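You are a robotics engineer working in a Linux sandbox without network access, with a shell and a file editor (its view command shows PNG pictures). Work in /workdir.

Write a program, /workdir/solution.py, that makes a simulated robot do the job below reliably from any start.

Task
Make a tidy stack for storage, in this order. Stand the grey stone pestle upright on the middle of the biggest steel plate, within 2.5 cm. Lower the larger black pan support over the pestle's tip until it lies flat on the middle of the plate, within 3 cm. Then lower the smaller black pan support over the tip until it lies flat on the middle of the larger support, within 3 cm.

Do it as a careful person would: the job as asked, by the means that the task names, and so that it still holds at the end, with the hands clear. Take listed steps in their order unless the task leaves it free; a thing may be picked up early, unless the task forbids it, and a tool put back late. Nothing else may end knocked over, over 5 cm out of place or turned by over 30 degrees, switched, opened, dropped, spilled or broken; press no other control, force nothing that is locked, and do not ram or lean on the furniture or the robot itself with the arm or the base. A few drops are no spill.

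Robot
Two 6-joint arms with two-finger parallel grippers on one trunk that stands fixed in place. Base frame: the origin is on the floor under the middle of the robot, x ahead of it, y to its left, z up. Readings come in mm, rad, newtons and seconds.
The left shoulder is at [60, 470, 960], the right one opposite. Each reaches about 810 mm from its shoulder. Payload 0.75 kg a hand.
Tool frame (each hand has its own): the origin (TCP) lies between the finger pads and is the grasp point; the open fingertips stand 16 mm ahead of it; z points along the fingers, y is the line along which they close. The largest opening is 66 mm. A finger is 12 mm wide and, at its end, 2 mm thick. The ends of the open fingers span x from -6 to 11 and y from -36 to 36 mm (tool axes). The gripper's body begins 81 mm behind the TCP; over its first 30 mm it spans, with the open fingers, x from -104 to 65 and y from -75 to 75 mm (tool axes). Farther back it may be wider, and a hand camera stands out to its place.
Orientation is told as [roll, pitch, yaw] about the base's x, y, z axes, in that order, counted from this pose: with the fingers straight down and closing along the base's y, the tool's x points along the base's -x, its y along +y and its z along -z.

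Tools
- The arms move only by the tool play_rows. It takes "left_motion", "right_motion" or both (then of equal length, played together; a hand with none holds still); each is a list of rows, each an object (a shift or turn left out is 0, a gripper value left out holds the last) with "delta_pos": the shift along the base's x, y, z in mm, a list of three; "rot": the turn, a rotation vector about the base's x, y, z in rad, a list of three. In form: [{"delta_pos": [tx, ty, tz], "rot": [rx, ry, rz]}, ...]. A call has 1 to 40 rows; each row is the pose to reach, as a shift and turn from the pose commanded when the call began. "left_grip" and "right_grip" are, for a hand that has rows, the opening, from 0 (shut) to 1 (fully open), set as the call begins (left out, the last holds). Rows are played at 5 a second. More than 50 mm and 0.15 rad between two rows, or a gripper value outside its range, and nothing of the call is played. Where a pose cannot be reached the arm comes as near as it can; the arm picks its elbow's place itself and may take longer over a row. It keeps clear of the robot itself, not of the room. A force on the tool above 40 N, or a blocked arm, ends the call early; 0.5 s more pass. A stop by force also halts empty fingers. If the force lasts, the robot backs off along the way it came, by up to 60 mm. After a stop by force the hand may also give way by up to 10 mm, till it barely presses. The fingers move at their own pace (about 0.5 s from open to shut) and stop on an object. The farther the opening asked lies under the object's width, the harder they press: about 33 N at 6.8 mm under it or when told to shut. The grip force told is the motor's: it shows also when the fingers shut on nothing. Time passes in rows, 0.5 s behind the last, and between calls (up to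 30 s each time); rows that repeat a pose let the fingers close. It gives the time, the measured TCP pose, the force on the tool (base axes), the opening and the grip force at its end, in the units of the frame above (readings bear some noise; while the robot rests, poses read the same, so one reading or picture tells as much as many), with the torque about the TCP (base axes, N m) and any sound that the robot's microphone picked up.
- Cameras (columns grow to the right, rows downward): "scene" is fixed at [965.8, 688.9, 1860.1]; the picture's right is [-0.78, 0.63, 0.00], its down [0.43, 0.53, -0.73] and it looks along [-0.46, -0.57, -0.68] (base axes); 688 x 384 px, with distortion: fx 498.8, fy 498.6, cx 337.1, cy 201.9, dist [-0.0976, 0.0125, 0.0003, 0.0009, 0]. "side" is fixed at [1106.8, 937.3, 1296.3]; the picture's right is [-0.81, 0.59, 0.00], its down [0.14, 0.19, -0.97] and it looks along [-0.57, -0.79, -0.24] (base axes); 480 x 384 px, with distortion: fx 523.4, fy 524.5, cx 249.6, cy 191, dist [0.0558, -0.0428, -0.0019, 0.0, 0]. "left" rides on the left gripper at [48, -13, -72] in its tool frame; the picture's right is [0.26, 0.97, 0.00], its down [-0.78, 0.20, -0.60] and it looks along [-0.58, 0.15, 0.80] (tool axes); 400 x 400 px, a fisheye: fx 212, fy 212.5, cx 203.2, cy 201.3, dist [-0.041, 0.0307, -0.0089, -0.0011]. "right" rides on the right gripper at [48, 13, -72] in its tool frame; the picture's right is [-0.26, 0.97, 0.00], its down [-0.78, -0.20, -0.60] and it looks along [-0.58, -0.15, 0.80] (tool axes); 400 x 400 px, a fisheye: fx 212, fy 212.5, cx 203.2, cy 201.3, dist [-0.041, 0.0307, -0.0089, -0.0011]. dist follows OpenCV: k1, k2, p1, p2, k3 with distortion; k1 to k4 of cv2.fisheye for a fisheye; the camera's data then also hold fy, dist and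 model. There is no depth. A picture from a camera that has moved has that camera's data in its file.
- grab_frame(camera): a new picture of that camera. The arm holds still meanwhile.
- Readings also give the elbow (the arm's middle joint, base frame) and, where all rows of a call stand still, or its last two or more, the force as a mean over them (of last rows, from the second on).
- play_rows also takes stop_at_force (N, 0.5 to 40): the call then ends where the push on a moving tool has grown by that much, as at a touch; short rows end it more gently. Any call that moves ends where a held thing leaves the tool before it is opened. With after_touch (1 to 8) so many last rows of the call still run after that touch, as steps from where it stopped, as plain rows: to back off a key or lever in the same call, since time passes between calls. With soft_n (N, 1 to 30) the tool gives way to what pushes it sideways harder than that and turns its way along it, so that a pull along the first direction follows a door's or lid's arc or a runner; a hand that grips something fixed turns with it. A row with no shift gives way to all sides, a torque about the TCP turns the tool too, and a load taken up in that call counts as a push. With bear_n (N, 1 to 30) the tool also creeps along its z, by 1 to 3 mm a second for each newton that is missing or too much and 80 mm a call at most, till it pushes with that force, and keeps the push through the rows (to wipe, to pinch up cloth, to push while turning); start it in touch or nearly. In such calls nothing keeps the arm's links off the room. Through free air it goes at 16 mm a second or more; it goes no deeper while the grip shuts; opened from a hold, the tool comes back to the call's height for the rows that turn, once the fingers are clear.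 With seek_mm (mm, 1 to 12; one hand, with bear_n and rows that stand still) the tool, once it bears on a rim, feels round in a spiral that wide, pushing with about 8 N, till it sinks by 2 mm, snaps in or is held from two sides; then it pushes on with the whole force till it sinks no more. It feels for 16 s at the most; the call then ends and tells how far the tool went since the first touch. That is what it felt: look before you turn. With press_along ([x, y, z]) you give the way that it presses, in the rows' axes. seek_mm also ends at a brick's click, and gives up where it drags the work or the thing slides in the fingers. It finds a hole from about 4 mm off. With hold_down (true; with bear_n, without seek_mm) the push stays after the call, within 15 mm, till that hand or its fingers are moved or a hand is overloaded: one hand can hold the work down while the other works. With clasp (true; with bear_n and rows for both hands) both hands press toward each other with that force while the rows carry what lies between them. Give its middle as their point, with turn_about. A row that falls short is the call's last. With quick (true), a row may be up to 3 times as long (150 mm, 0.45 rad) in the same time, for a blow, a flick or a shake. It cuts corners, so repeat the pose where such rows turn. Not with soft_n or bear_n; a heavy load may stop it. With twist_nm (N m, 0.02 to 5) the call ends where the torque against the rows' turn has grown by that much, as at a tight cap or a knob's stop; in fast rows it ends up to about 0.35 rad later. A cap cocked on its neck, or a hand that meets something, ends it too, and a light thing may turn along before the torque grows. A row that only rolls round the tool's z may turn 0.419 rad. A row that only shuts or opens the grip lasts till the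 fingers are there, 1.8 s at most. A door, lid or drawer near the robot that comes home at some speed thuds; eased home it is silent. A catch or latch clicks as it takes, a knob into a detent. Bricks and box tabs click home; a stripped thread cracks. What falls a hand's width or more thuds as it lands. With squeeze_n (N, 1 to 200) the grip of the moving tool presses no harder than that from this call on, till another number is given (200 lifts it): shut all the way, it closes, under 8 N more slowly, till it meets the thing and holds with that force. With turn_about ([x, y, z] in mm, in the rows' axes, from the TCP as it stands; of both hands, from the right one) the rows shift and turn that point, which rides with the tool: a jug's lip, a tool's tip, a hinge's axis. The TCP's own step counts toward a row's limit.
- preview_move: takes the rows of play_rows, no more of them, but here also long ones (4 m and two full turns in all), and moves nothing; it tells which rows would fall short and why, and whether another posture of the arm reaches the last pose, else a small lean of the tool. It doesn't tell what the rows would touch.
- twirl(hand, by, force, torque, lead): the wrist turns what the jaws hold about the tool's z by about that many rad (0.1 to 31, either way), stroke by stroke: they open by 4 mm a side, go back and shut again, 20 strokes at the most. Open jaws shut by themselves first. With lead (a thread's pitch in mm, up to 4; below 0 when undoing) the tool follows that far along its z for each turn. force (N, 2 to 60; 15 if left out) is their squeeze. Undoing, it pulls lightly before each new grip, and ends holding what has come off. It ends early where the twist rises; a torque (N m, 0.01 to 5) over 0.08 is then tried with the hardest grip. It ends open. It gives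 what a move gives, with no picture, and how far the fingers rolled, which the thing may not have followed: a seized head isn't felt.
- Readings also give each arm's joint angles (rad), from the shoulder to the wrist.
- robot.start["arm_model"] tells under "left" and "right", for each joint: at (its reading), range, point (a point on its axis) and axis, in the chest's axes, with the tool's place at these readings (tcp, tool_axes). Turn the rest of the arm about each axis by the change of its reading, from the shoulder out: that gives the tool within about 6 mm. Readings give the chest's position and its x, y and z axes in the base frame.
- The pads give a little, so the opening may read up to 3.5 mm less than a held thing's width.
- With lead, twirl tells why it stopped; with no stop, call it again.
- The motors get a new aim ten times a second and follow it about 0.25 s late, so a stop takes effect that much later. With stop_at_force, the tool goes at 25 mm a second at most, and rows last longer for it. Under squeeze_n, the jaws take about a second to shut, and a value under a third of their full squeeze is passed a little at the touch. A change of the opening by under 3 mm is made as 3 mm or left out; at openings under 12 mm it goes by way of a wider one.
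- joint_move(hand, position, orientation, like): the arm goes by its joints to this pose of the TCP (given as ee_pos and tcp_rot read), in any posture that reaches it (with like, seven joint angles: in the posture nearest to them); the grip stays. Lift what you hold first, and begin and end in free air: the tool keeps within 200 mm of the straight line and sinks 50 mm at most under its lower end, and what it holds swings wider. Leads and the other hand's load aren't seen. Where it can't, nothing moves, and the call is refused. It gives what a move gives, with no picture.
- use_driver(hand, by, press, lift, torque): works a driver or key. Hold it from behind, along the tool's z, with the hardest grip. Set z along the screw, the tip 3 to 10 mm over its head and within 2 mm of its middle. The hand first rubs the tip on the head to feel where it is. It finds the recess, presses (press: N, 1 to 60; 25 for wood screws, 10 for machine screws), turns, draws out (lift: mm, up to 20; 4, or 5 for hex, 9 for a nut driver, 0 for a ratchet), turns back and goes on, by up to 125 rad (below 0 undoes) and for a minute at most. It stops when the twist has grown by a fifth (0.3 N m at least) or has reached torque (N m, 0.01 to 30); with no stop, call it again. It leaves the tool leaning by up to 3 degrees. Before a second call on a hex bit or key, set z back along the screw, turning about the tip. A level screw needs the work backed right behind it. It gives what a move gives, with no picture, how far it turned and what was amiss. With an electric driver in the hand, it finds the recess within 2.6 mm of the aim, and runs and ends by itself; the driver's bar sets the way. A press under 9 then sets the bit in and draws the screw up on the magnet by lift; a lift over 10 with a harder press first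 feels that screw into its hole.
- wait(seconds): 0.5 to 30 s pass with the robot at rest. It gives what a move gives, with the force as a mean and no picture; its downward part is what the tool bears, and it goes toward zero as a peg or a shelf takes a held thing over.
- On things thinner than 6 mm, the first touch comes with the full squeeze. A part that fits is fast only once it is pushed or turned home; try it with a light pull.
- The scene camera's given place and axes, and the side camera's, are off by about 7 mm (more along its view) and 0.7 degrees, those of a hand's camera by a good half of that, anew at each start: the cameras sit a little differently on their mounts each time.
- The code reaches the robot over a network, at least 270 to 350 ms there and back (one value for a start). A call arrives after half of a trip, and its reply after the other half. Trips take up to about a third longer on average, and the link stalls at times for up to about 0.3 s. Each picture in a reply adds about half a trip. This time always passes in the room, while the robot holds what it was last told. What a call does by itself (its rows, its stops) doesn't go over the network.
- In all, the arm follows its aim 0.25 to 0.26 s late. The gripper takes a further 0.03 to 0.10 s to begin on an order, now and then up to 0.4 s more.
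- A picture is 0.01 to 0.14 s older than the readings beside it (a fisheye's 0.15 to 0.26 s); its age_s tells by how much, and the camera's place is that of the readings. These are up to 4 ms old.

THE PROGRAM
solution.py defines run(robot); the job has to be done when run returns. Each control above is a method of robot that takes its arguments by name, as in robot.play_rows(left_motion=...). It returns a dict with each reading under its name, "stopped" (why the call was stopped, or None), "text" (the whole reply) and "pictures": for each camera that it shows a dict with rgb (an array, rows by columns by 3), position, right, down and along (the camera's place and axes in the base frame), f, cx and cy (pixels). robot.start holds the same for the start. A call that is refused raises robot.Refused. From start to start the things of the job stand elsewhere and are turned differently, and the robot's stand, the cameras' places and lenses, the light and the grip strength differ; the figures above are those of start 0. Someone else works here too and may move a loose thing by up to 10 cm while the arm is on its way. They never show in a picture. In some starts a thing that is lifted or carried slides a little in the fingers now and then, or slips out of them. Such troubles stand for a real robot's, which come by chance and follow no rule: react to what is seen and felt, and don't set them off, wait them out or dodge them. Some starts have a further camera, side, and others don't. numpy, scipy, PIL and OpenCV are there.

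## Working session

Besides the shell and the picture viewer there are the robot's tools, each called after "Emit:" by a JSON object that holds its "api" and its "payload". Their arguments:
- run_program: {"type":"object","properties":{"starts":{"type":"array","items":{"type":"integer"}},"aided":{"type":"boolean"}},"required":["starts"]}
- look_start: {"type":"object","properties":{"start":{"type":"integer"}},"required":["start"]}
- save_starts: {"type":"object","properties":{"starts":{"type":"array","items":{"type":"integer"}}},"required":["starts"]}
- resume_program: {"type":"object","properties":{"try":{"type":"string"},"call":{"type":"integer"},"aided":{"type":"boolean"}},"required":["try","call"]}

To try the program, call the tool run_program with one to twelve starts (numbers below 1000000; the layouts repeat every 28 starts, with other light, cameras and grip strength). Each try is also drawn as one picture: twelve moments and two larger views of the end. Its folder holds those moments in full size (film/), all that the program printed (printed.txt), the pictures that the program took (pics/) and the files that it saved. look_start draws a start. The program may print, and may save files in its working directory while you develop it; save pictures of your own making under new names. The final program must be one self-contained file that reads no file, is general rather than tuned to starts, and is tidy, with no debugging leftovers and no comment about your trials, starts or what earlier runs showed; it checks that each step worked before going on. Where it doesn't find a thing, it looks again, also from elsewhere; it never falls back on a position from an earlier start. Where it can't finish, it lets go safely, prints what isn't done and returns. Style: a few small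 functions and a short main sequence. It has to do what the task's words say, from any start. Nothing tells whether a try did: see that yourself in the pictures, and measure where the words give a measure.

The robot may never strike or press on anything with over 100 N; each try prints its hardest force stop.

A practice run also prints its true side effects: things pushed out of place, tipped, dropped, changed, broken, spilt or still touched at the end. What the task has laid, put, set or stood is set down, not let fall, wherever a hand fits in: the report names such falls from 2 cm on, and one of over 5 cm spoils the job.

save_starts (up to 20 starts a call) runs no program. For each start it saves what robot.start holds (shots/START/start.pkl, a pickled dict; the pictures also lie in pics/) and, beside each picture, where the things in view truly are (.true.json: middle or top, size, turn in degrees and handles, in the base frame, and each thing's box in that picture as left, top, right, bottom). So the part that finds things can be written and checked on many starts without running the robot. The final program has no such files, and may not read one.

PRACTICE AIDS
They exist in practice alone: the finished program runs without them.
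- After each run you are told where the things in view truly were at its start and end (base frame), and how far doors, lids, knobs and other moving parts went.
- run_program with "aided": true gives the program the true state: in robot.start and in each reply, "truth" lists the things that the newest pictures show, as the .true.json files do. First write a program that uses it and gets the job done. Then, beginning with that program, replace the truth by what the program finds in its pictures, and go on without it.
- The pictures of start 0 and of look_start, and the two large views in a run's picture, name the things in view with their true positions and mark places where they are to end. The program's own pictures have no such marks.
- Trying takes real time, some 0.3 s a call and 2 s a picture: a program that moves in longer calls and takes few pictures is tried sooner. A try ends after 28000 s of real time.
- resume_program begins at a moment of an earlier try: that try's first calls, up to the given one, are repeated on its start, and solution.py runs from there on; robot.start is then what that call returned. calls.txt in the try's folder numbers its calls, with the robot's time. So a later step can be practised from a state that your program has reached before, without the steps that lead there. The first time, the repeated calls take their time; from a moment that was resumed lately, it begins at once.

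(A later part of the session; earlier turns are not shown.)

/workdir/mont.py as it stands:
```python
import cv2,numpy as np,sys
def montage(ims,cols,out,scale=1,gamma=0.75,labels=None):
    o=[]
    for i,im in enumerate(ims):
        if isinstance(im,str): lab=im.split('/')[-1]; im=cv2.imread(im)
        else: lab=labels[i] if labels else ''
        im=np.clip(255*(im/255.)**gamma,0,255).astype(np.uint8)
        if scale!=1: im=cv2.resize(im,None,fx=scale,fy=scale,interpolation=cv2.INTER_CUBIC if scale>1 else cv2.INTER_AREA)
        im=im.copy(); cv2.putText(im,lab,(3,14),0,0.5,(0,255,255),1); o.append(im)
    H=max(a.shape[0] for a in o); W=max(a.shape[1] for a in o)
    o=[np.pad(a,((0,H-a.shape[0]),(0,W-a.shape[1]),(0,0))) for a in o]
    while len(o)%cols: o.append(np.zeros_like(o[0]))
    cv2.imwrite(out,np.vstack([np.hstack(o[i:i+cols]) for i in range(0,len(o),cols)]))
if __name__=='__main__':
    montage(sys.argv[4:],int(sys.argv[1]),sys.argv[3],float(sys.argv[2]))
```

Emit:
{"api": "run_program", "payload": {"starts": [5610,5611,5612,5614,5615,5616,5618,5619,5620,5621,5622,5623]}}

```text
start 5610: the program ran to its end; ended at 358 s after 170 calls; force stops 0; side effects: none; picture: runs/020_start5610/film.png
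truly, at the start (base frame, mm): stone pestle middle [328.0, 75.0, 936.0], turned -126.0 degrees; steel dinner plate middle [570.0, 60.0, 872.0], turned 90.0 degrees; middle pan support middle [403.0, -276.0, 878.0], turned -62.0 degrees; near pan support middle [396.0, 367.0, 878.0], turned -124.0 degrees; fourth top prep drawer middle [440.0, 215.0, 717.0], slid to 0.0 (shut 0.0, open 290.0); fifth top prep drawer middle [440.0, -255.0, 717.0], slid to 0.0 (shut 0.0, open 290.0); sweet lime half middle [635.0, 255.0, 878.0], turned -90.0 degrees; mustard seed tumbler middle [600.0, -340.0, 895.0], turned -90.0 degrees
truly, at the end (base frame, mm): stone pestle middle [569.0, 60.0, 940.0], turned -131.0 degrees; steel dinner plate middle [570.0, 60.0, 872.0], turned 90.0 degrees; middle pan support middle [571.0, 58.0, 882.0], turned -15.0 degrees; near pan support middle [569.0, 61.0, 914.0], turned -50.0 degrees; mustard seed tumbler middle [600.0, -340.0, 895.0], turned -90.0 degrees; sweet lime half middle [635.0, 255.0, 878.0], turned -90.0 degrees; sweet lime half middle [645.0, 320.0, 878.0], turned -90.0 degrees; fruit plate middle [660.0, 285.0, 869.0], turned -90.0 degrees; fifth top prep drawer middle [440.0, -255.0, 717.0], slid to 0.0 (shut 0.0, open 290.0)
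truly, parts that move: fourth top prep drawer slides from 0 (shut) to 290 (open) mm: 0 at the start, 0 to 0 on the way, 0 at the end; fifth top prep drawer slides from 0 (shut) to 290 (open) mm: 0 at the start, 0 to 0 on the way, 0 at the end; coconut scraper crank turns from 0 (shut) to 360 (open) degrees: 0 at the start, 0 to 0 on the way, 0 at the end; fifth middle prep drawer slides from 0 (shut) to 290 (open) mm: 0 at the start, 0 to 0 on the way, 0 at the end
Setback: stopped in row 10 (left hand): the held thing left the tool; the commanded pose is now the measured one
The stack is complete.

start 5611: the program ran to its end; ended at 706 s after 240 calls; force stops 0; side effects: none; picture: runs/020_start5611/film.png
truly, at the start (base frame, mm): stone pestle middle [371.0, 52.0, 936.0], turned -102.0 degrees; steel dinner plate middle [570.0, 10.0, 872.0], turned 90.0 degrees; middle pan support middle [403.0, -309.0, 878.0], turned 159.0 degrees; near pan support middle [441.0, 327.0, 878.0], turned -30.0 degrees; mustard seed tumbler middle [600.0, -390.0, 895.0], turned -90.0 degrees; fifth top prep drawer middle [440.0, -305.0, 717.0], slid to 0.0 (shut 0.0, open 290.0); spice box lid middle [700.0, -230.0, 932.0], turned -90.0 degrees; fourth top prep drawer middle [440.0, 165.0, 717.0], slid to 0.0 (shut 0.0, open 290.0); round spice box middle [700.0, -230.0, 888.0], turned -90.0 degrees; sweet lime half middle [635.0, 205.0, 878.0], turned -90.0 degrees
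truly, at the end (base frame, mm): stone pestle middle [570.0, 10.0, 940.0], turned -126.0 degrees; steel dinner plate middle [570.0, 10.0, 872.0], turned 90.0 degrees; middle pan support middle [571.0, 10.0, 882.0], turned -110.0 degrees; near pan support middle [326.0, 298.0, 875.0], turned -16.0 degrees; mustard seed tumbler middle [600.0, -390.0, 895.0], turned -90.0 degrees; sweet lime half middle [645.0, 270.0, 878.0], turned -90.0 degrees; sweet lime half middle [635.0, 205.0, 878.0], turned -90.0 degrees; fifth top prep drawer middle [440.0, -305.0, 717.0], slid to 0.0 (shut 0.0, open 290.0); fruit plate middle [660.0, 235.0, 869.0], turned -90.0 degrees; spice box lid middle [700.0, -230.0, 932.0], turned -90.0 degrees; stone mortar middle [650.0, 490.0, 903.0], turned -90.0 degrees
truly, parts that move: fifth top prep drawer slides from 0 (shut) to 290 (open) mm: 0 at the start, 0 to 0 on the way, 0 at the end; fourth top prep drawer slides from 0 (shut) to 290 (open) mm: 0 at the start, 0 to 0 on the way, 0 at the end; coconut scraper crank turns from 0 (shut) to 360 (open) degrees: 0 at the start, 0 to 0 on the way, 0 at the end; third top prep drawer slides from 0 (shut) to 290 (open) mm: 0 at the start, 0 to 0 on the way, 0 at the end; fourth middle prep drawer slides from 0 (shut) to 290 (open) mm: 0 at the start, 0 to 0 on the way, 0 at the end
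Setback: stopped in row 6 (left hand): the held thing left the tool; the commanded pose is now the measured one
Setback: stopped in row 10 (left hand): the held thing left the tool; the commanded pose is now the measured one
Setback: stopped in row 9 (left hand): the held thing left the tool; the commanded pose is now the measured one
Setback: the smaller support is no longer under the hand
Setback: the smaller support is no longer under the hand
Setback: the smaller support is no longer under the hand
Setback: the smaller support is no longer under the hand
Setback: the smaller support is no longer under the hand
Setback: the smaller support is no longer under the hand
Setback: the smaller support is no longer under the hand
Setback: the smaller support is no longer under the hand
Setback: the smaller support is no longer under the hand
Not done: smaller support

start 5612: the program ran to its end; ended at 314 s after 151 calls; force stops 0; side effects: none; picture: runs/020_start5612/film.png
truly, at the start (base frame, mm): stone pestle middle [388.0, 225.0, 936.0], turned -84.0 degrees; steel dinner plate middle [570.0, 60.0, 872.0], turned 90.0 degrees; middle pan support middle [396.0, -302.0, 878.0], turned 91.0 degrees; near pan support middle [433.0, 353.0, 878.0], turned -95.0 degrees; fourth top prep drawer middle [440.0, 215.0, 717.0], slid to 0.0 (shut 0.0, open 290.0); fifth top prep drawer middle [440.0, -255.0, 717.0], slid to 0.0 (shut 0.0, open 290.0); sweet lime half middle [635.0, 255.0, 878.0], turned -90.0 degrees; mustard seed tumbler middle [600.0, -340.0, 895.0], turned -90.0 degrees
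truly, at the end (base frame, mm): stone pestle middle [568.0, 58.0, 940.0], turned -94.0 degrees; steel dinner plate middle [570.0, 60.0, 872.0], turned 90.0 degrees; middle pan support middle [570.0, 57.0, 882.0], turned 165.0 degrees; near pan support middle [575.0, 67.0, 914.0], turned -144.0 degrees; mustard seed tumbler middle [600.0, -340.0, 895.0], turned -90.0 degrees; sweet lime half middle [635.0, 255.0, 878.0], turned -90.0 degrees; sweet lime half middle [645.0, 320.0, 878.0], turned -90.0 degrees; fruit plate middle [660.0, 285.0, 869.0], turned -90.0 degrees; spice box lid middle [700.0, -180.0, 932.0], turned -90.0 degrees
truly, parts that move: fourth top prep drawer slides from 0 (shut) to 290 (open) mm: 0 at the start, 0 to 0 on the way, 0 at the end; fifth top prep drawer slides from 0 (shut) to 290 (open) mm: 0 at the start, 0 to 0 on the way, 0 at the end; coconut scraper crank turns from 0 (shut) to 360 (open) degrees: 0 at the start, 0 to 0 on the way, 0 at the end; fifth middle prep drawer slides from 0 (shut) to 290 (open) mm: 0 at the start, 0 to 0 on the way, 0 at the end
The stack is complete.

start 5614: the program ran to its end; ended at 317 s after 152 calls; force stops 0; side effects: none; picture: runs/020_start5614/film.png
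truly, at the start (base frame, mm): stone pestle middle [345.0, 104.0, 936.0], turned -30.0 degrees; steel dinner plate middle [570.0, 10.0, 872.0], turned 90.0 degrees; middle pan support middle [407.0, -393.0, 878.0], turned 6.0 degrees; near pan support middle [392.0, 369.0, 878.0], turned -81.0 degrees; mustard seed tumbler middle [600.0, -390.0, 895.0], turned -90.0 degrees; fifth top prep drawer middle [440.0, -305.0, 717.0], slid to 0.0 (shut 0.0, open 290.0); spice box lid middle [700.0, -230.0, 932.0], turned -90.0 degrees; fourth top prep drawer middle [440.0, 165.0, 717.0], slid to 0.0 (shut 0.0, open 290.0); round spice box middle [700.0, -230.0, 888.0], turned -90.0 degrees; sweet lime half middle [635.0, 205.0, 878.0], turned -90.0 degrees
truly, at the end (base frame, mm): stone pestle middle [567.0, 6.0, 940.0], turned -56.0 degrees; steel dinner plate middle [570.0, 10.0, 872.0], turned 90.0 degrees; middle pan support middle [569.0, 3.0, 882.0], turned 71.0 degrees; near pan support middle [569.0, 4.0, 914.0], turned -153.0 degrees; mustard seed tumbler middle [600.0, -390.0, 895.0], turned -90.0 degrees; sweet lime half middle [635.0, 205.0, 878.0], turned -90.0 degrees; sweet lime half middle [645.0, 270.0, 878.0], turned -90.0 degrees; fruit plate middle [660.0, 235.0, 869.0], turned -90.0 degrees; spice box lid middle [700.0, -230.0, 932.0], turned -90.0 degrees
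truly, parts that move: fifth top prep drawer slides from 0 (shut) to 290 (open) mm: 0 at the start, 0 to 0 on the way, 0 at the end; fourth top prep drawer slides from 0 (shut) to 290 (open) mm: 0 at the start, 0 to 0 on the way, 0 at the end; coconut scraper crank turns from 0 (shut) to 360 (open) degrees: 0 at the start, 0 to 0 on the way, 0 at the end; third top prep drawer slides from 0 (shut) to 290 (open) mm: 0 at the start, 0 to 0 on the way, 0 at the end; fourth middle prep drawer slides from 0 (shut) to 290 (open) mm: 0 at the start, 0 to 0 on the way, 0 at the end
The stack is complete.

start 5615: the program ran to its end; ended at 643 s after 225 calls; force stops 0; side effects: none; picture: runs/020_start5615/film.png
truly, at the start (base frame, mm): stone pestle middle [387.0, 133.0, 936.0], turned -41.0 degrees; steel dinner plate middle [570.0, 10.0, 872.0], turned 90.0 degrees; middle pan support middle [424.0, -374.0, 878.0], turned 89.0 degrees; near pan support middle [435.0, 374.0, 878.0], turned 4.0 degrees; fourth top prep drawer middle [440.0, 165.0, 717.0], slid to 0.0 (shut 0.0, open 290.0); mustard seed tumbler middle [600.0, -390.0, 895.0], turned -90.0 degrees; sweet lime half middle [635.0, 205.0, 878.0], turned -90.0 degrees; spice box lid middle [700.0, -230.0, 932.0], turned -90.0 degrees; fifth top prep drawer middle [440.0, -305.0, 717.0], slid to 0.0 (shut 0.0, open 290.0)
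truly, at the end (base frame, mm): stone pestle middle [567.0, 10.0, 940.0], turned -67.0 degrees; steel dinner plate middle [570.0, 10.0, 872.0], turned 90.0 degrees; middle pan support middle [424.0, -374.0, 878.0], turned 89.0 degrees; near pan support middle [435.0, 374.0, 878.0], turned 4.0 degrees; mustard seed tumbler middle [600.0, -390.0, 895.0], turned -90.0 degrees; sweet lime half middle [635.0, 205.0, 878.0], turned -90.0 degrees; sweet lime half middle [645.0, 270.0, 878.0], turned -90.0 degrees; fifth top prep drawer middle [440.0, -305.0, 717.0], slid to 0.0 (shut 0.0, open 290.0); fruit plate middle [660.0, 235.0, 869.0], turned -90.0 degrees; spice box lid middle [700.0, -230.0, 932.0], turned -90.0 degrees
truly, parts that move: fourth top prep drawer slides from 0 (shut) to 290 (open) mm: 0 at the start, 0 to 0 on the way, 0 at the end; fifth top prep drawer slides from 0 (shut) to 290 (open) mm: 0 at the start, 0 to 0 on the way, 0 at the end; coconut scraper crank turns from 0 (shut) to 360 (open) degrees: 0 at the start, 0 to 0 on the way, 0 at the end
Setback: the larger support has been moved
Setback: the larger support has been moved
Setback: the larger support has been moved
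Setback: the larger support has been moved
Setback: the larger support has been moved
Setback: the larger support has been moved
Setback: the larger support has been moved
Setback: the larger support has been moved
Setback: the larger support has been moved
Setback: the larger support has been moved
Setback: the larger support has been moved
Setback: the larger support has been moved
Setback: the larger support has been moved
Not done: larger support, smaller support

start 5616: the program ran to its end; ended at 324 s after 148 calls; force stops 0; side effects: none; picture: runs/020_start5616/film.png
truly, at the start (base frame, mm): stone pestle middle [382.0, 122.0, 936.0], turned -140.0 degrees; steel dinner plate middle [570.0, 10.0, 872.0], turned 90.0 degrees; middle pan support middle [450.0, -283.0, 878.0], turned -9.0 degrees; near pan support middle [449.0, 413.0, 878.0], turned 112.0 degrees; mustard seed tumbler middle [600.0, -390.0, 895.0], turned -90.0 degrees; fifth top prep drawer middle [440.0, -305.0, 717.0], slid to 0.0 (shut 0.0, open 290.0); spice box lid middle [700.0, -230.0, 932.0], turned -90.0 degrees; fourth top prep drawer middle [440.0, 165.0, 717.0], slid to 0.0 (shut 0.0, open 290.0); round spice box middle [700.0, -230.0, 888.0], turned -90.0 degrees; sweet lime half middle [635.0, 205.0, 878.0], turned -90.0 degrees
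truly, at the end (base frame, mm): stone pestle middle [567.0, 8.0, 940.0], turned -159.0 degrees; steel dinner plate middle [570.0, 10.0, 872.0], turned 90.0 degrees; middle pan support middle [567.0, 8.0, 882.0], turned 69.0 degrees; near pan support middle [565.0, 6.0, 914.0], turned 26.0 degrees; mustard seed tumbler middle [600.0, -390.0, 895.0], turned -90.0 degrees; sweet lime half middle [635.0, 205.0, 878.0], turned -90.0 degrees; sweet lime half middle [645.0, 270.0, 878.0], turned -90.0 degrees; spice box lid middle [700.0, -230.0, 932.0], turned -90.0 degrees; fruit plate middle [660.0, 235.0, 869.0], turned -90.0 degrees
truly, parts that move: fifth top prep drawer slides from 0 (shut) to 290 (open) mm: 0 at the start, 0 to 0 on the way, 0 at the end; fourth top prep drawer slides from 0 (shut) to 290 (open) mm: 0 at the start, 0 to 0 on the way, 0 at the end; coconut scraper crank turns from 0 (shut) to 360 (open) degrees: 0 at the start, 0 to 0 on the way, 0 at the end; fifth middle prep drawer slides from 0 (shut) to 290 (open) mm: 0 at the start, 0 to 0 on the way, 0 at the end
The stack is complete.

start 5618: the program ran to its end; ended at 342 s after 162 calls; force stops 0; side effects: none; picture: runs/020_start5618/film.png
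truly, at the start (base frame, mm): stone pestle middle [445.0, 171.0, 936.0], turned -36.0 degrees; steel dinner plate middle [570.0, -40.0, 872.0], turned 90.0 degrees; middle pan support middle [396.0, -417.0, 878.0], turned -135.0 degrees; near pan support middle [448.0, 351.0, 878.0], turned -72.0 degrees; large dough ball middle [647.0, 678.0, 876.0]; dough plate middle [670.0, 650.0, 869.0], turned -90.0 degrees; mustard seed tumbler middle [600.0, -440.0, 895.0], turned -90.0 degrees; small dough ball middle [687.0, 608.0, 874.0]; spice box lid middle [700.0, -280.0, 932.0], turned -90.0 degrees; stone mortar middle [650.0, 440.0, 903.0], turned -90.0 degrees; round spice box middle [700.0, -280.0, 888.0], turned -90.0 degrees; rolling pin middle [750.0, 785.0, 879.0], turned -90.0 degrees
truly, at the end (base frame, mm): stone pestle middle [570.0, -42.0, 940.0], turned -66.0 degrees; steel dinner plate middle [570.0, -40.0, 872.0], turned 90.0 degrees; middle pan support middle [571.0, -41.0, 882.0], turned 146.0 degrees; near pan support middle [571.0, -42.0, 914.0], turned -165.0 degrees; mustard seed tumbler middle [600.0, -440.0, 895.0], turned -90.0 degrees; sweet lime half middle [645.0, 220.0, 878.0], turned -90.0 degrees; sweet lime half middle [635.0, 155.0, 878.0], turned -90.0 degrees; spice box lid middle [700.0, -280.0, 932.0], turned -90.0 degrees; fruit plate middle [660.0, 185.0, 869.0], turned -90.0 degrees; stone mortar middle [650.0, 440.0, 903.0], turned -90.0 degrees
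truly, parts that move: coconut scraper crank turns from 0 (shut) to 360 (open) degrees: 0 at the start, 0 to 0 on the way, 0 at the end
The stack is complete.

start 5619: the program ran to its end; ended at 307 s after 144 calls; force stops 0; side effects: none; picture: runs/020_start5619/film.png
truly, at the start (base frame, mm): stone pestle middle [326.0, 209.0, 936.0], turned -144.0 degrees; steel dinner plate middle [570.0, -40.0, 872.0], turned 90.0 degrees; middle pan support middle [402.0, -344.0, 878.0], turned -64.0 degrees; near pan support middle [450.0, 250.0, 878.0], turned 90.0 degrees; fourth top prep drawer middle [440.0, 115.0, 717.0], slid to 0.0 (shut 0.0, open 290.0); sweet lime half middle [635.0, 155.0, 878.0], turned -90.0 degrees; fifth top prep drawer middle [440.0, -355.0, 717.0], slid to 0.0 (shut 0.0, open 290.0); spice box lid middle [700.0, -280.0, 932.0], turned -90.0 degrees; mustard seed tumbler middle [600.0, -440.0, 895.0], turned -90.0 degrees
truly, at the end (base frame, mm): stone pestle middle [571.0, -37.0, 940.0], turned -179.0 degrees; steel dinner plate middle [570.0, -40.0, 872.0], turned 90.0 degrees; middle pan support middle [573.0, -36.0, 882.0], turned -29.0 degrees; near pan support middle [562.0, -35.0, 914.0], turned 14.0 degrees; mustard seed tumbler middle [600.0, -440.0, 895.0], turned -90.0 degrees; sweet lime half middle [645.0, 220.0, 878.0], turned -90.0 degrees; sweet lime half middle [635.0, 155.0, 878.0], turned -90.0 degrees; stone mortar middle [650.0, 440.0, 903.0], turned -90.0 degrees; fruit plate middle [660.0, 185.0, 869.0], turned -90.0 degrees; spice box lid middle [700.0, -280.0, 932.0], turned -90.0 degrees
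truly, parts that move: fourth top prep drawer slides from 0 (shut) to 290 (open) mm: 0 at the start, 0 to 0 on the way, 0 at the end; fifth top prep drawer slides from 0 (shut) to 290 (open) mm: 0 at the start, 0 to 0 on the way, 0 at the end; coconut scraper crank turns from 0 (shut) to 360 (open) degrees: 0 at the start, 0 to 0 on the way, 0 at the end; fifth middle prep drawer slides from 0 (shut) to 290 (open) mm: 0 at the start, 0 to 0 on the way, 0 at the end
The stack is complete.

start 5620: the program ran to its end; ended at 314 s after 152 calls; force stops 0; side effects: none; picture: runs/020_start5620/film.png
truly, at the start (base frame, mm): stone pestle middle [493.0, 267.0, 936.0], turned 83.0 degrees; steel dinner plate middle [570.0, 60.0, 872.0], turned 90.0 degrees; middle pan support middle [427.0, -231.0, 878.0], turned -34.0 degrees; near pan support middle [428.0, 405.0, 878.0], turned -88.0 degrees; third top prep drawer middle [440.0, 685.0, 717.0], slid to 0.0 (shut 0.0, open 290.0); large dough ball middle [647.0, 778.0, 876.0]; dough plate middle [670.0, 750.0, 869.0], turned -90.0 degrees; fifth top prep drawer middle [440.0, -255.0, 717.0], slid to 0.0 (shut 0.0, open 290.0); small dough ball middle [687.0, 708.0, 874.0]; stone mortar middle [650.0, 540.0, 903.0], turned -90.0 degrees
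truly, at the end (base frame, mm): stone pestle middle [568.0, 62.0, 940.0], turned 73.0 degrees; steel dinner plate middle [570.0, 60.0, 872.0], turned 90.0 degrees; middle pan support middle [569.0, 63.0, 882.0], turned -10.0 degrees; near pan support middle [570.0, 64.0, 914.0], turned -140.0 degrees; mustard seed tumbler middle [600.0, -340.0, 895.0], turned -90.0 degrees; sweet lime half middle [635.0, 255.0, 878.0], turned -90.0 degrees; sweet lime half middle [645.0, 320.0, 878.0], turned -90.0 degrees; fruit plate middle [660.0, 285.0, 869.0], turned -90.0 degrees; spice box lid middle [700.0, -180.0, 932.0], turned -90.0 degrees; sweet lime half middle [700.0, 280.0, 878.0], turned -90.0 degrees
truly, parts that move: third top prep drawer slides from 0 (shut) to 290 (open) mm: 0 at the start, 0 to 0 on the way, 0 at the end; fifth top prep drawer slides from 0 (shut) to 290 (open) mm: 0 at the start, 0 to 0 on the way, 0 at the end; fourth top prep drawer slides from 0 (shut) to 290 (open) mm: 0 at the start, 0 to 0 on the way, 0 at the end; coconut scraper crank turns from 0 (shut) to 360 (open) degrees: 0 at the start, 0 to 0 on the way, 0 at the end; fourth middle prep drawer slides from 0 (shut) to 290 (open) mm: 0 at the start, 0 to 0 on the way, 0 at the end
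The stack is complete.

start 5621: the program ran to its end; ended at 314 s after 158 calls; force stops 0; side effects: none; picture: runs/020_start5621/film.png
truly, at the start (base frame, mm): stone pestle middle [331.0, 66.0, 936.0], turned -137.0 degrees; steel dinner plate middle [570.0, 10.0, 872.0], turned 90.0 degrees; middle pan support middle [426.0, -299.0, 878.0], turned 50.0 degrees; near pan support middle [394.0, 381.0, 878.0], turned -158.0 degrees; fourth top prep drawer middle [440.0, 165.0, 717.0], slid to 0.0 (shut 0.0, open 290.0); sweet lime half middle [635.0, 205.0, 878.0], turned -90.0 degrees; fifth top prep drawer middle [440.0, -305.0, 717.0], slid to 0.0 (shut 0.0, open 290.0)
truly, at the end (base frame, mm): stone pestle middle [569.0, 10.0, 940.0], turned -162.0 degrees; steel dinner plate middle [570.0, 10.0, 872.0], turned 90.0 degrees; middle pan support middle [567.0, 11.0, 882.0], turned 70.0 degrees; near pan support middle [565.0, 9.0, 914.0], turned 115.0 degrees; mustard seed tumbler middle [600.0, -390.0, 895.0], turned -90.0 degrees; sweet lime half middle [635.0, 205.0, 878.0], turned -90.0 degrees; sweet lime half middle [645.0, 270.0, 878.0], turned -90.0 degrees; spice box lid middle [700.0, -230.0, 932.0], turned -90.0 degrees
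truly, parts that move: fourth top prep drawer slides from 0 (shut) to 290 (open) mm: 0 at the start, 0 to 0 on the way, 0 at the end; fifth top prep drawer slides from 0 (shut) to 290 (open) mm: 0 at the start, 0 to 0 on the way, 0 at the end; coconut scraper crank turns from 0 (shut) to 360 (open) degrees: 0 at the start, 0 to 0 on the way, 0 at the end; fourth middle prep drawer slides from 0 (shut) to 290 (open) mm: 0 at the start, 0 to 0 on the way, 0 at the end
The stack is complete.

start 5622: the program ran to its end; ended at 314 s after 157 calls; force stops 0; side effects: none; picture: runs/020_start5622/film.png
truly, at the start (base frame, mm): stone pestle middle [339.0, 11.0, 936.0], turned 47.0 degrees; steel dinner plate middle [570.0, -40.0, 872.0], turned 90.0 degrees; middle pan support middle [403.0, -442.0, 878.0], turned -152.0 degrees; near pan support middle [370.0, 296.0, 878.0], turned -86.0 degrees; mustard seed tumbler middle [600.0, -440.0, 895.0], turned -90.0 degrees; spice box lid middle [700.0, -280.0, 932.0], turned -90.0 degrees; fifth top prep drawer middle [440.0, -355.0, 717.0], slid to 0.0 (shut 0.0, open 290.0); fourth top prep drawer middle [440.0, 115.0, 717.0], slid to 0.0 (shut 0.0, open 290.0); round spice box middle [700.0, -280.0, 888.0], turned -90.0 degrees; sweet lime half middle [635.0, 155.0, 878.0], turned -90.0 degrees
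truly, at the end (base frame, mm): stone pestle middle [572.0, -42.0, 940.0], turned 67.0 degrees; steel dinner plate middle [570.0, -40.0, 872.0], turned 90.0 degrees; middle pan support middle [574.0, -43.0, 882.0], turned 145.0 degrees; near pan support middle [568.0, -40.0, 914.0], turned -165.0 degrees; mustard seed tumbler middle [600.0, -440.0, 895.0], turned -90.0 degrees; sweet lime half middle [645.0, 220.0, 878.0], turned -90.0 degrees; sweet lime half middle [635.0, 155.0, 878.0], turned -90.0 degrees; spice box lid middle [700.0, -280.0, 932.0], turned -90.0 degrees
truly, parts that move: fifth top prep drawer slides from 0 (shut) to 290 (open) mm: 0 at the start, 0 to 0 on the way, 0 at the end; fourth top prep drawer slides from 0 (shut) to 290 (open) mm: 0 at the start, 0 to 0 on the way, 0 at the end; coconut scraper crank turns from 0 (shut) to 360 (open) degrees: 0 at the start, 0 to 0 on the way, 0 at the end; third top prep drawer slides from 0 (shut) to 290 (open) mm: 0 at the start, 0 to 0 on the way, 0 at the end; fourth middle prep drawer slides from 0 (shut) to 290 (open) mm: 0 at the start, 0 to 0 on the way, 0 at the end
The stack is complete.

start 5623: the program ran to its end; ended at 322 s after 148 calls; force stops 0; side effects: none; picture: runs/020_start5623/film.png
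truly, at the start (base frame, mm): stone pestle middle [344.0, 94.0, 936.0], turned -163.0 degrees; steel dinner plate middle [570.0, 10.0, 872.0], turned 90.0 degrees; middle pan support middle [437.0, -252.0, 878.0], turned -102.0 degrees; near pan support middle [431.0, 317.0, 878.0], turned -95.0 degrees; fourth top prep drawer middle [440.0, 165.0, 717.0], slid to 0.0 (shut 0.0, open 290.0); sweet lime half middle [635.0, 205.0, 878.0], turned -90.0 degrees
truly, at the end (base frame, mm): stone pestle middle [570.0, 11.0, 940.0], turned 172.0 degrees; steel dinner plate middle [570.0, 10.0, 872.0], turned 90.0 degrees; middle pan support middle [571.0, 11.0, 882.0], turned -20.0 degrees; near pan support middle [569.0, 13.0, 914.0], turned -154.0 degrees; mustard seed tumbler middle [600.0, -390.0, 895.0], turned -90.0 degrees; sweet lime half middle [635.0, 205.0, 878.0], turned -90.0 degrees; sweet lime half middle [645.0, 270.0, 878.0], turned -90.0 degrees; spice box lid middle [700.0, -230.0, 932.0], turned -90.0 degrees; fruit plate middle [660.0, 235.0, 869.0], turned -90.0 degrees
truly, parts that move: fourth top prep drawer slides from 0 (shut) to 290 (open) mm: 0 at the start, 0 to 0 on the way, 0 at the end; fifth top prep drawer slides from 0 (shut) to 290 (open) mm: 0 at the start, 0 to 0 on the way, 0 at the end; coconut scraper crank turns from 0 (shut) to 360 (open) degrees: 0 at the start, 0 to 0 on the way, 0 at the end; third top prep drawer slides from 0 (shut) to 290 (open) mm: 0 at the start, 0 to 0 on the way, 0 at the end
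The stack is complete.
```

```bash
cd /workdir; cmp solution.py bak/solution_019.py && echo same; cat show.py; cat dev.py; ls runs/020_start5615/pics | sed -n 1,400p | grep png | tr '\n' ' ' | cut -c1-1500; echo; sed -n 40,66p runs/020_start5615/calls.txt | cut -c1-200
```

```text
same
import sys; from dev import *; from clean import *
run=sys.argv[1]; lo,hi=int(sys.argv[2]),int(sys.argv[3]); cols=int(sys.argv[4]) if len(sys.argv)>4 else 4; S=float(sys.argv[5]) if len(sys.argv)>5 else 1
L,P=load(run); SH={s.name:s for s in(PESTLE,PLATE,LARGE,SMALL)}
ims=[];labs=[]
for k,p in P.items():
    if k=='chart' or not lo<=p['n']<=hi: continue
    v=unpack(p,View); im=cv2.resize(np.ascontiguousarray(v.lens['rgb'][...,::-1]),None,fx=2,fy=2,interpolation=cv2.INTER_CUBIC); lab=str(v.n)
    for e in L:
        if e[0] in('fit','search') and k in e[3] and e[2] in SH:
            overlay(im,v,SH[e[2]],e[5]); lab+=f' {e[2][:5]} {e[6]:.2f}'
    if v.lens['model']=='fisheye': im=im[::-1,::-1]
    else: im=cv2.resize(im,(800,446))
    ims.append(cv2.resize(im,None,fx=S/2,fy=S/2,interpolation=cv2.INTER_AREA)); labs.append(lab)
montage(ims,cols,'v/show.png',1,labels=labs)
import pickle,json,glob,cv2,numpy as np
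from mont import montage
from lib0 import draw,big
from scipy.spatial.transform import Rotation
np.set_printoptions(suppress=True,linewidth=200)
def start(s): return pickle.load(open(f'/workdir/shots/{s}/start.pkl','rb'))
def truth(s):
    T={}
    for f in glob.glob(f'/workdir/shots/{s}/pics/*.true.json'):
        for t in json.load(open(f))['things']: T[t['name']]=t
    return T
def tool(d,h):
    T=np.eye(4); T[:3,:3]=Rotation.from_euler('xyz',d[h+'_tcp_rot']).as_matrix()@np.diag([-1,1,-1]); T[:3,3]=d[h+'_ee_pos']; return T
def overlay(im,view,shape,frame,col=(0,255,0),S=2):
    loc=np.linalg.inv(view.pose)@frame; eye=np.linalg.inv(loc)[None,None,:3,3]
    P=shape.outline(eye)[0].reshape(-1,3); draw(im,view.pixels(P@loc[:3,:3].T+loc[:3,3]),col,S); return im
def load(run):
    L,P=pickle.load(open(glob.glob(f'/workdir/runs/{run}*/log.pkl')[0],'rb')); return L,P
def unpack(p,View):
    v=View(p['lens']); v.pose=p['pose'].copy(); v.clear=p['clear'].astype(np.float32); v.n=p['n']; return v
000_left.png 000_right.png 000_scene.png 000_side.png 004_scene.png 005_left.png 006_right.png 007_left.png 008_right.png 012_left.png 014_left.png 018_left.png 025_left.png 030_scene.png 031_left.png 032_right.png 036_scene.png 037_left.png 038_right.png 041_scene.png 042_left.png 043_right.png 047_scene.png 048_left.png 049_right.png 059_scene.png 060_left.png 061_right.png 065_right.png 068_right.png 070_right.png 076_scene.png 077_left.png 078_right.png 082_right.png 084_right.png 087_right.png 092_scene.png 093_left.png 094_right.png 098_right.png 100_right.png 106_right.png 111_scene.png 112_left.png 113_right.png 117_right.png 119_right.png 121_right.png 126_scene.png 127_left.png 128_right.png 132_right.png 134_right.png 137_right.png 142_scene.png 143_left.png 144_right.png 148_right.png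 150_right.png 152_right.png 157_scene.png 158_left.png 159_right.png 162_right.png 165_right.png 167_right.png 171_right.png 176_scene.png 177_left.png 178_right.png 181_right.png 184_right.png 186_right.png 190_scene.png 191_left.png 192_right.png 195_right.png 198_right.png 200_right.png 204_scene.png 205_left.png 206_right.png 209_right.png 211_right.png 213_right.png 218_scene.png 219_left.png 220_right.png 223_right.png 225_right.png 227_right.png 232_scene.png 233_left.png 234_right.png 237_right.png 239_right.png 241_right.png 246_scene.png 247_left.png 248_right.png 251_right.png 253_right.png 255_right.png 260_scene.png 261_left.png 262_right.png 

40 91.4 s play_rows
41 94.3 s play_rows
42 97.2 s play_rows
43 99.1 s play_rows
44 103.3 s play_rows
45 104.8 s play_rows
46 105.2 s grab_frame
47 105.8 s grab_frame
48 107.3 s grab_frame
49 118.5 s play_rows
50 120.2 s play_rows
51 120.5 s grab_frame
52 124.8 s play_rows
53 125.2 s grab_frame
54 128.6 s play_rows
55 128.9 s grab_frame
56 133.3 s play_rows
57 135.8 s play_rows
58 142.8 s play_rows
59 143.2 s grab_frame
60 143.8 s grab_frame
61 145.3 s grab_frame
62 159.1 s play_rows
63 160.8 s play_rows
64 161.2 s grab_frame
65 165.4 s play_rows
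66 165.8 s grab_frame
```

View /workdir/runs/020_start5611/film.png

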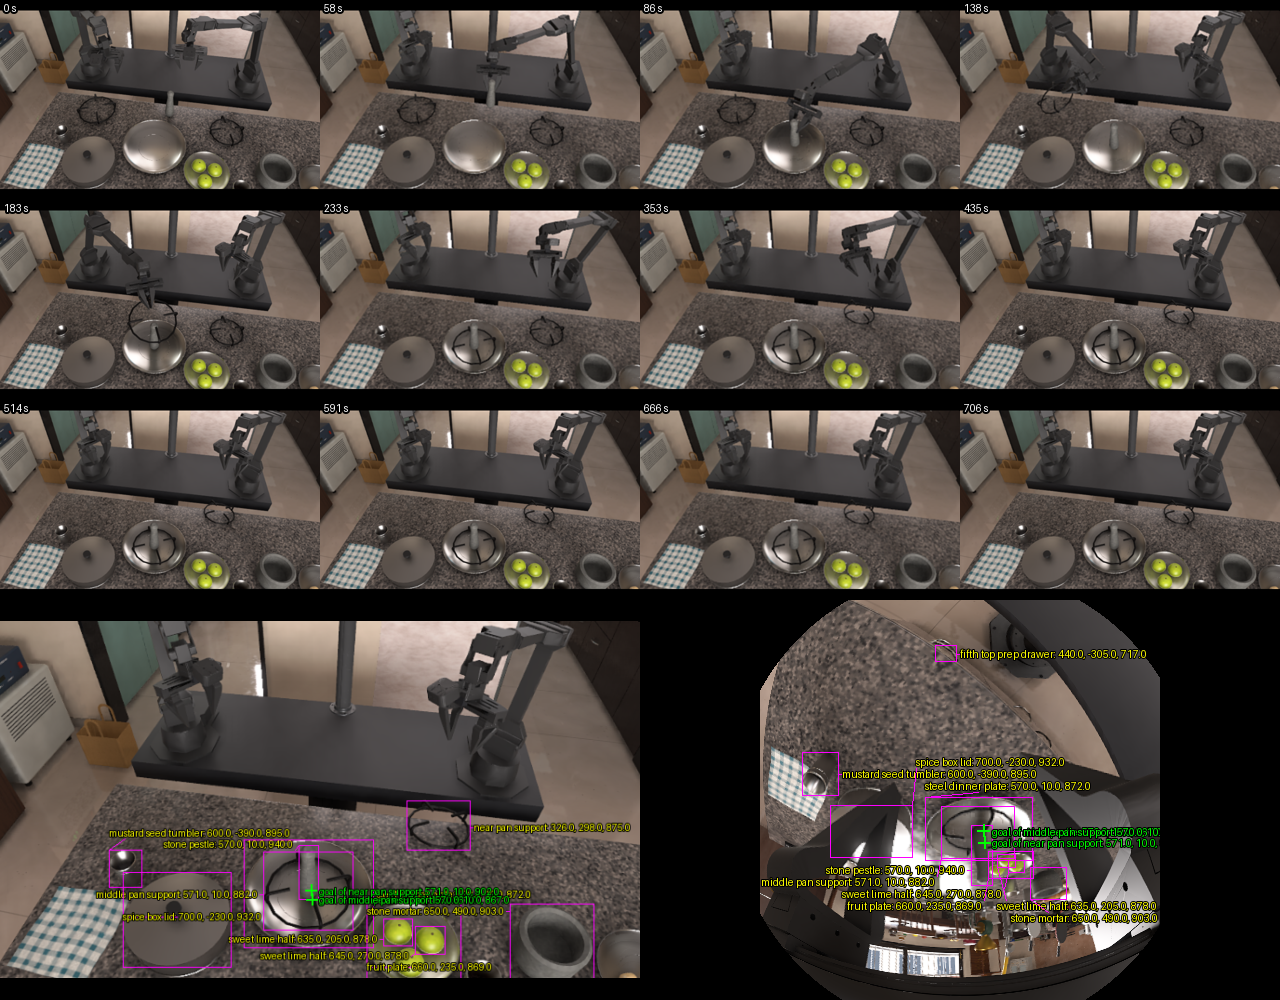

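View /workdir/runs/020_start5615/film.png

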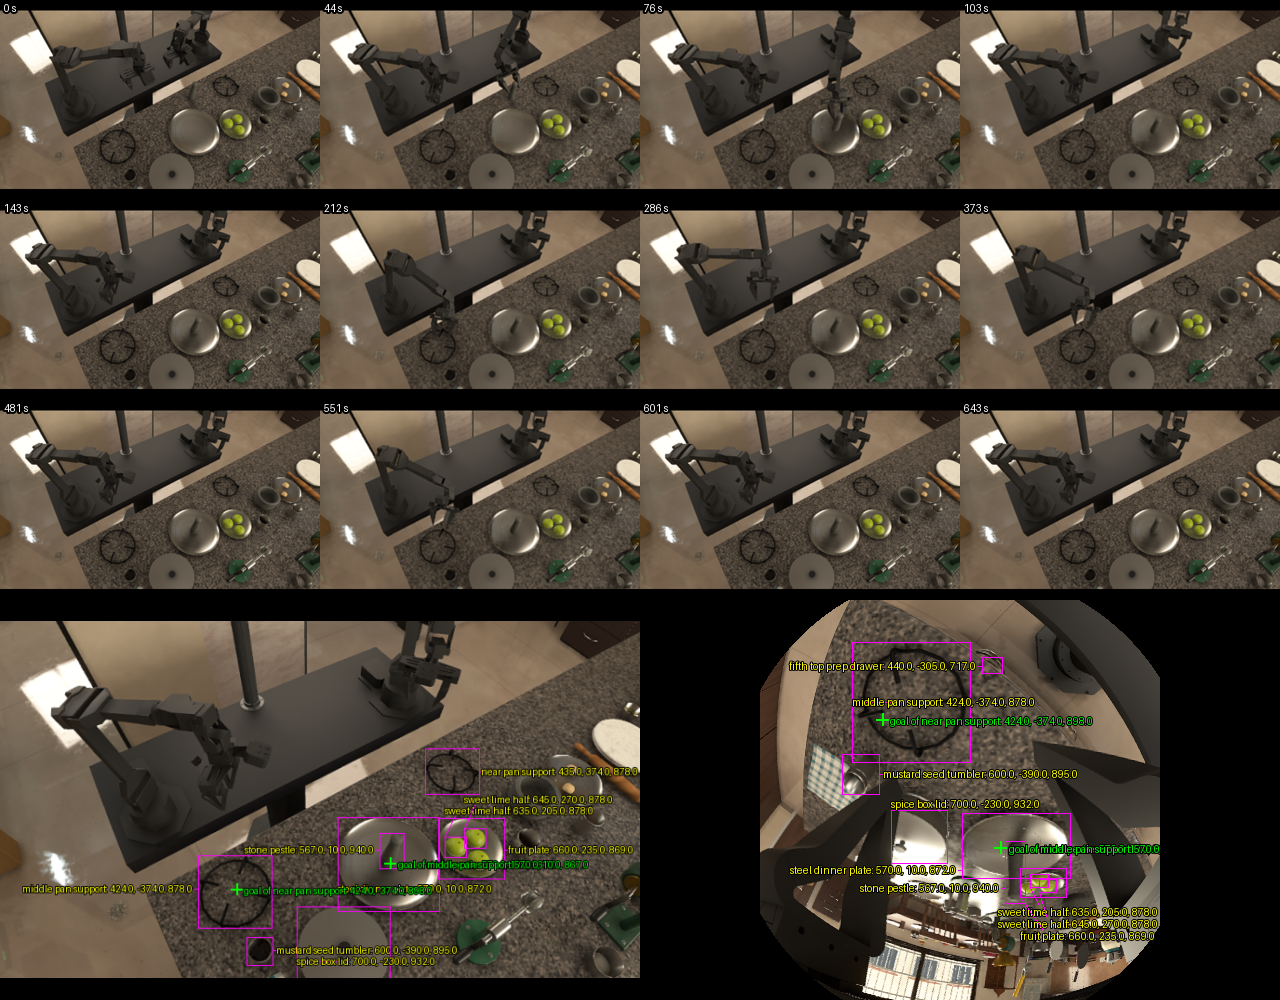

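```bash
cd /workdir && ls runs/020_start5611/pics | grep png | tail -52 | tr '\n' ' '; cat runs/020_start5611/pics/065_right.json 2>/dev/null | head -c 600; python3 - <<'E'
from dev import *
import os
def ld(run,n): 
    im=cv2.imread(f'runs/{run}/pics/{n}.png'); return im[::-1,::-1].copy()
a=['065_right','068_right','070_right','060_left']
fs=sorted(f[:-4] for f in os.listdir('runs/020_start5611/pics') if f.endswith('left.png'))
b=fs[-4:]
montage([ld('020_start5615',n) for n in a[:3]]+[ld('020_start5611',n) for n in b[-3:]],3,'v/show.png',1,labels=a[:3]+b[-3:])
E
```

```text
161_right.png 163_left.png 166_left.png 168_left.png 176_scene.png 177_left.png 178_right.png 180_left.png 183_left.png 187_scene.png 188_left.png 189_right.png 191_left.png 194_left.png 198_scene.png 199_left.png 200_right.png 202_left.png 205_left.png 209_scene.png 210_left.png 211_right.png 213_left.png 215_left.png 220_scene.png 221_left.png 222_right.png 224_left.png 226_left.png 231_scene.png 232_left.png 233_right.png 235_left.png 237_left.png 242_scene.png 243_left.png 244_right.png 246_left.png 248_left.png 253_scene.png 254_left.png 255_right.png 257_left.png 259_left.png 264_scene.png 265_left.png 266_right.png 268_left.png 270_left.png 275_scene.png 276_left.png 277_right.png 
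```

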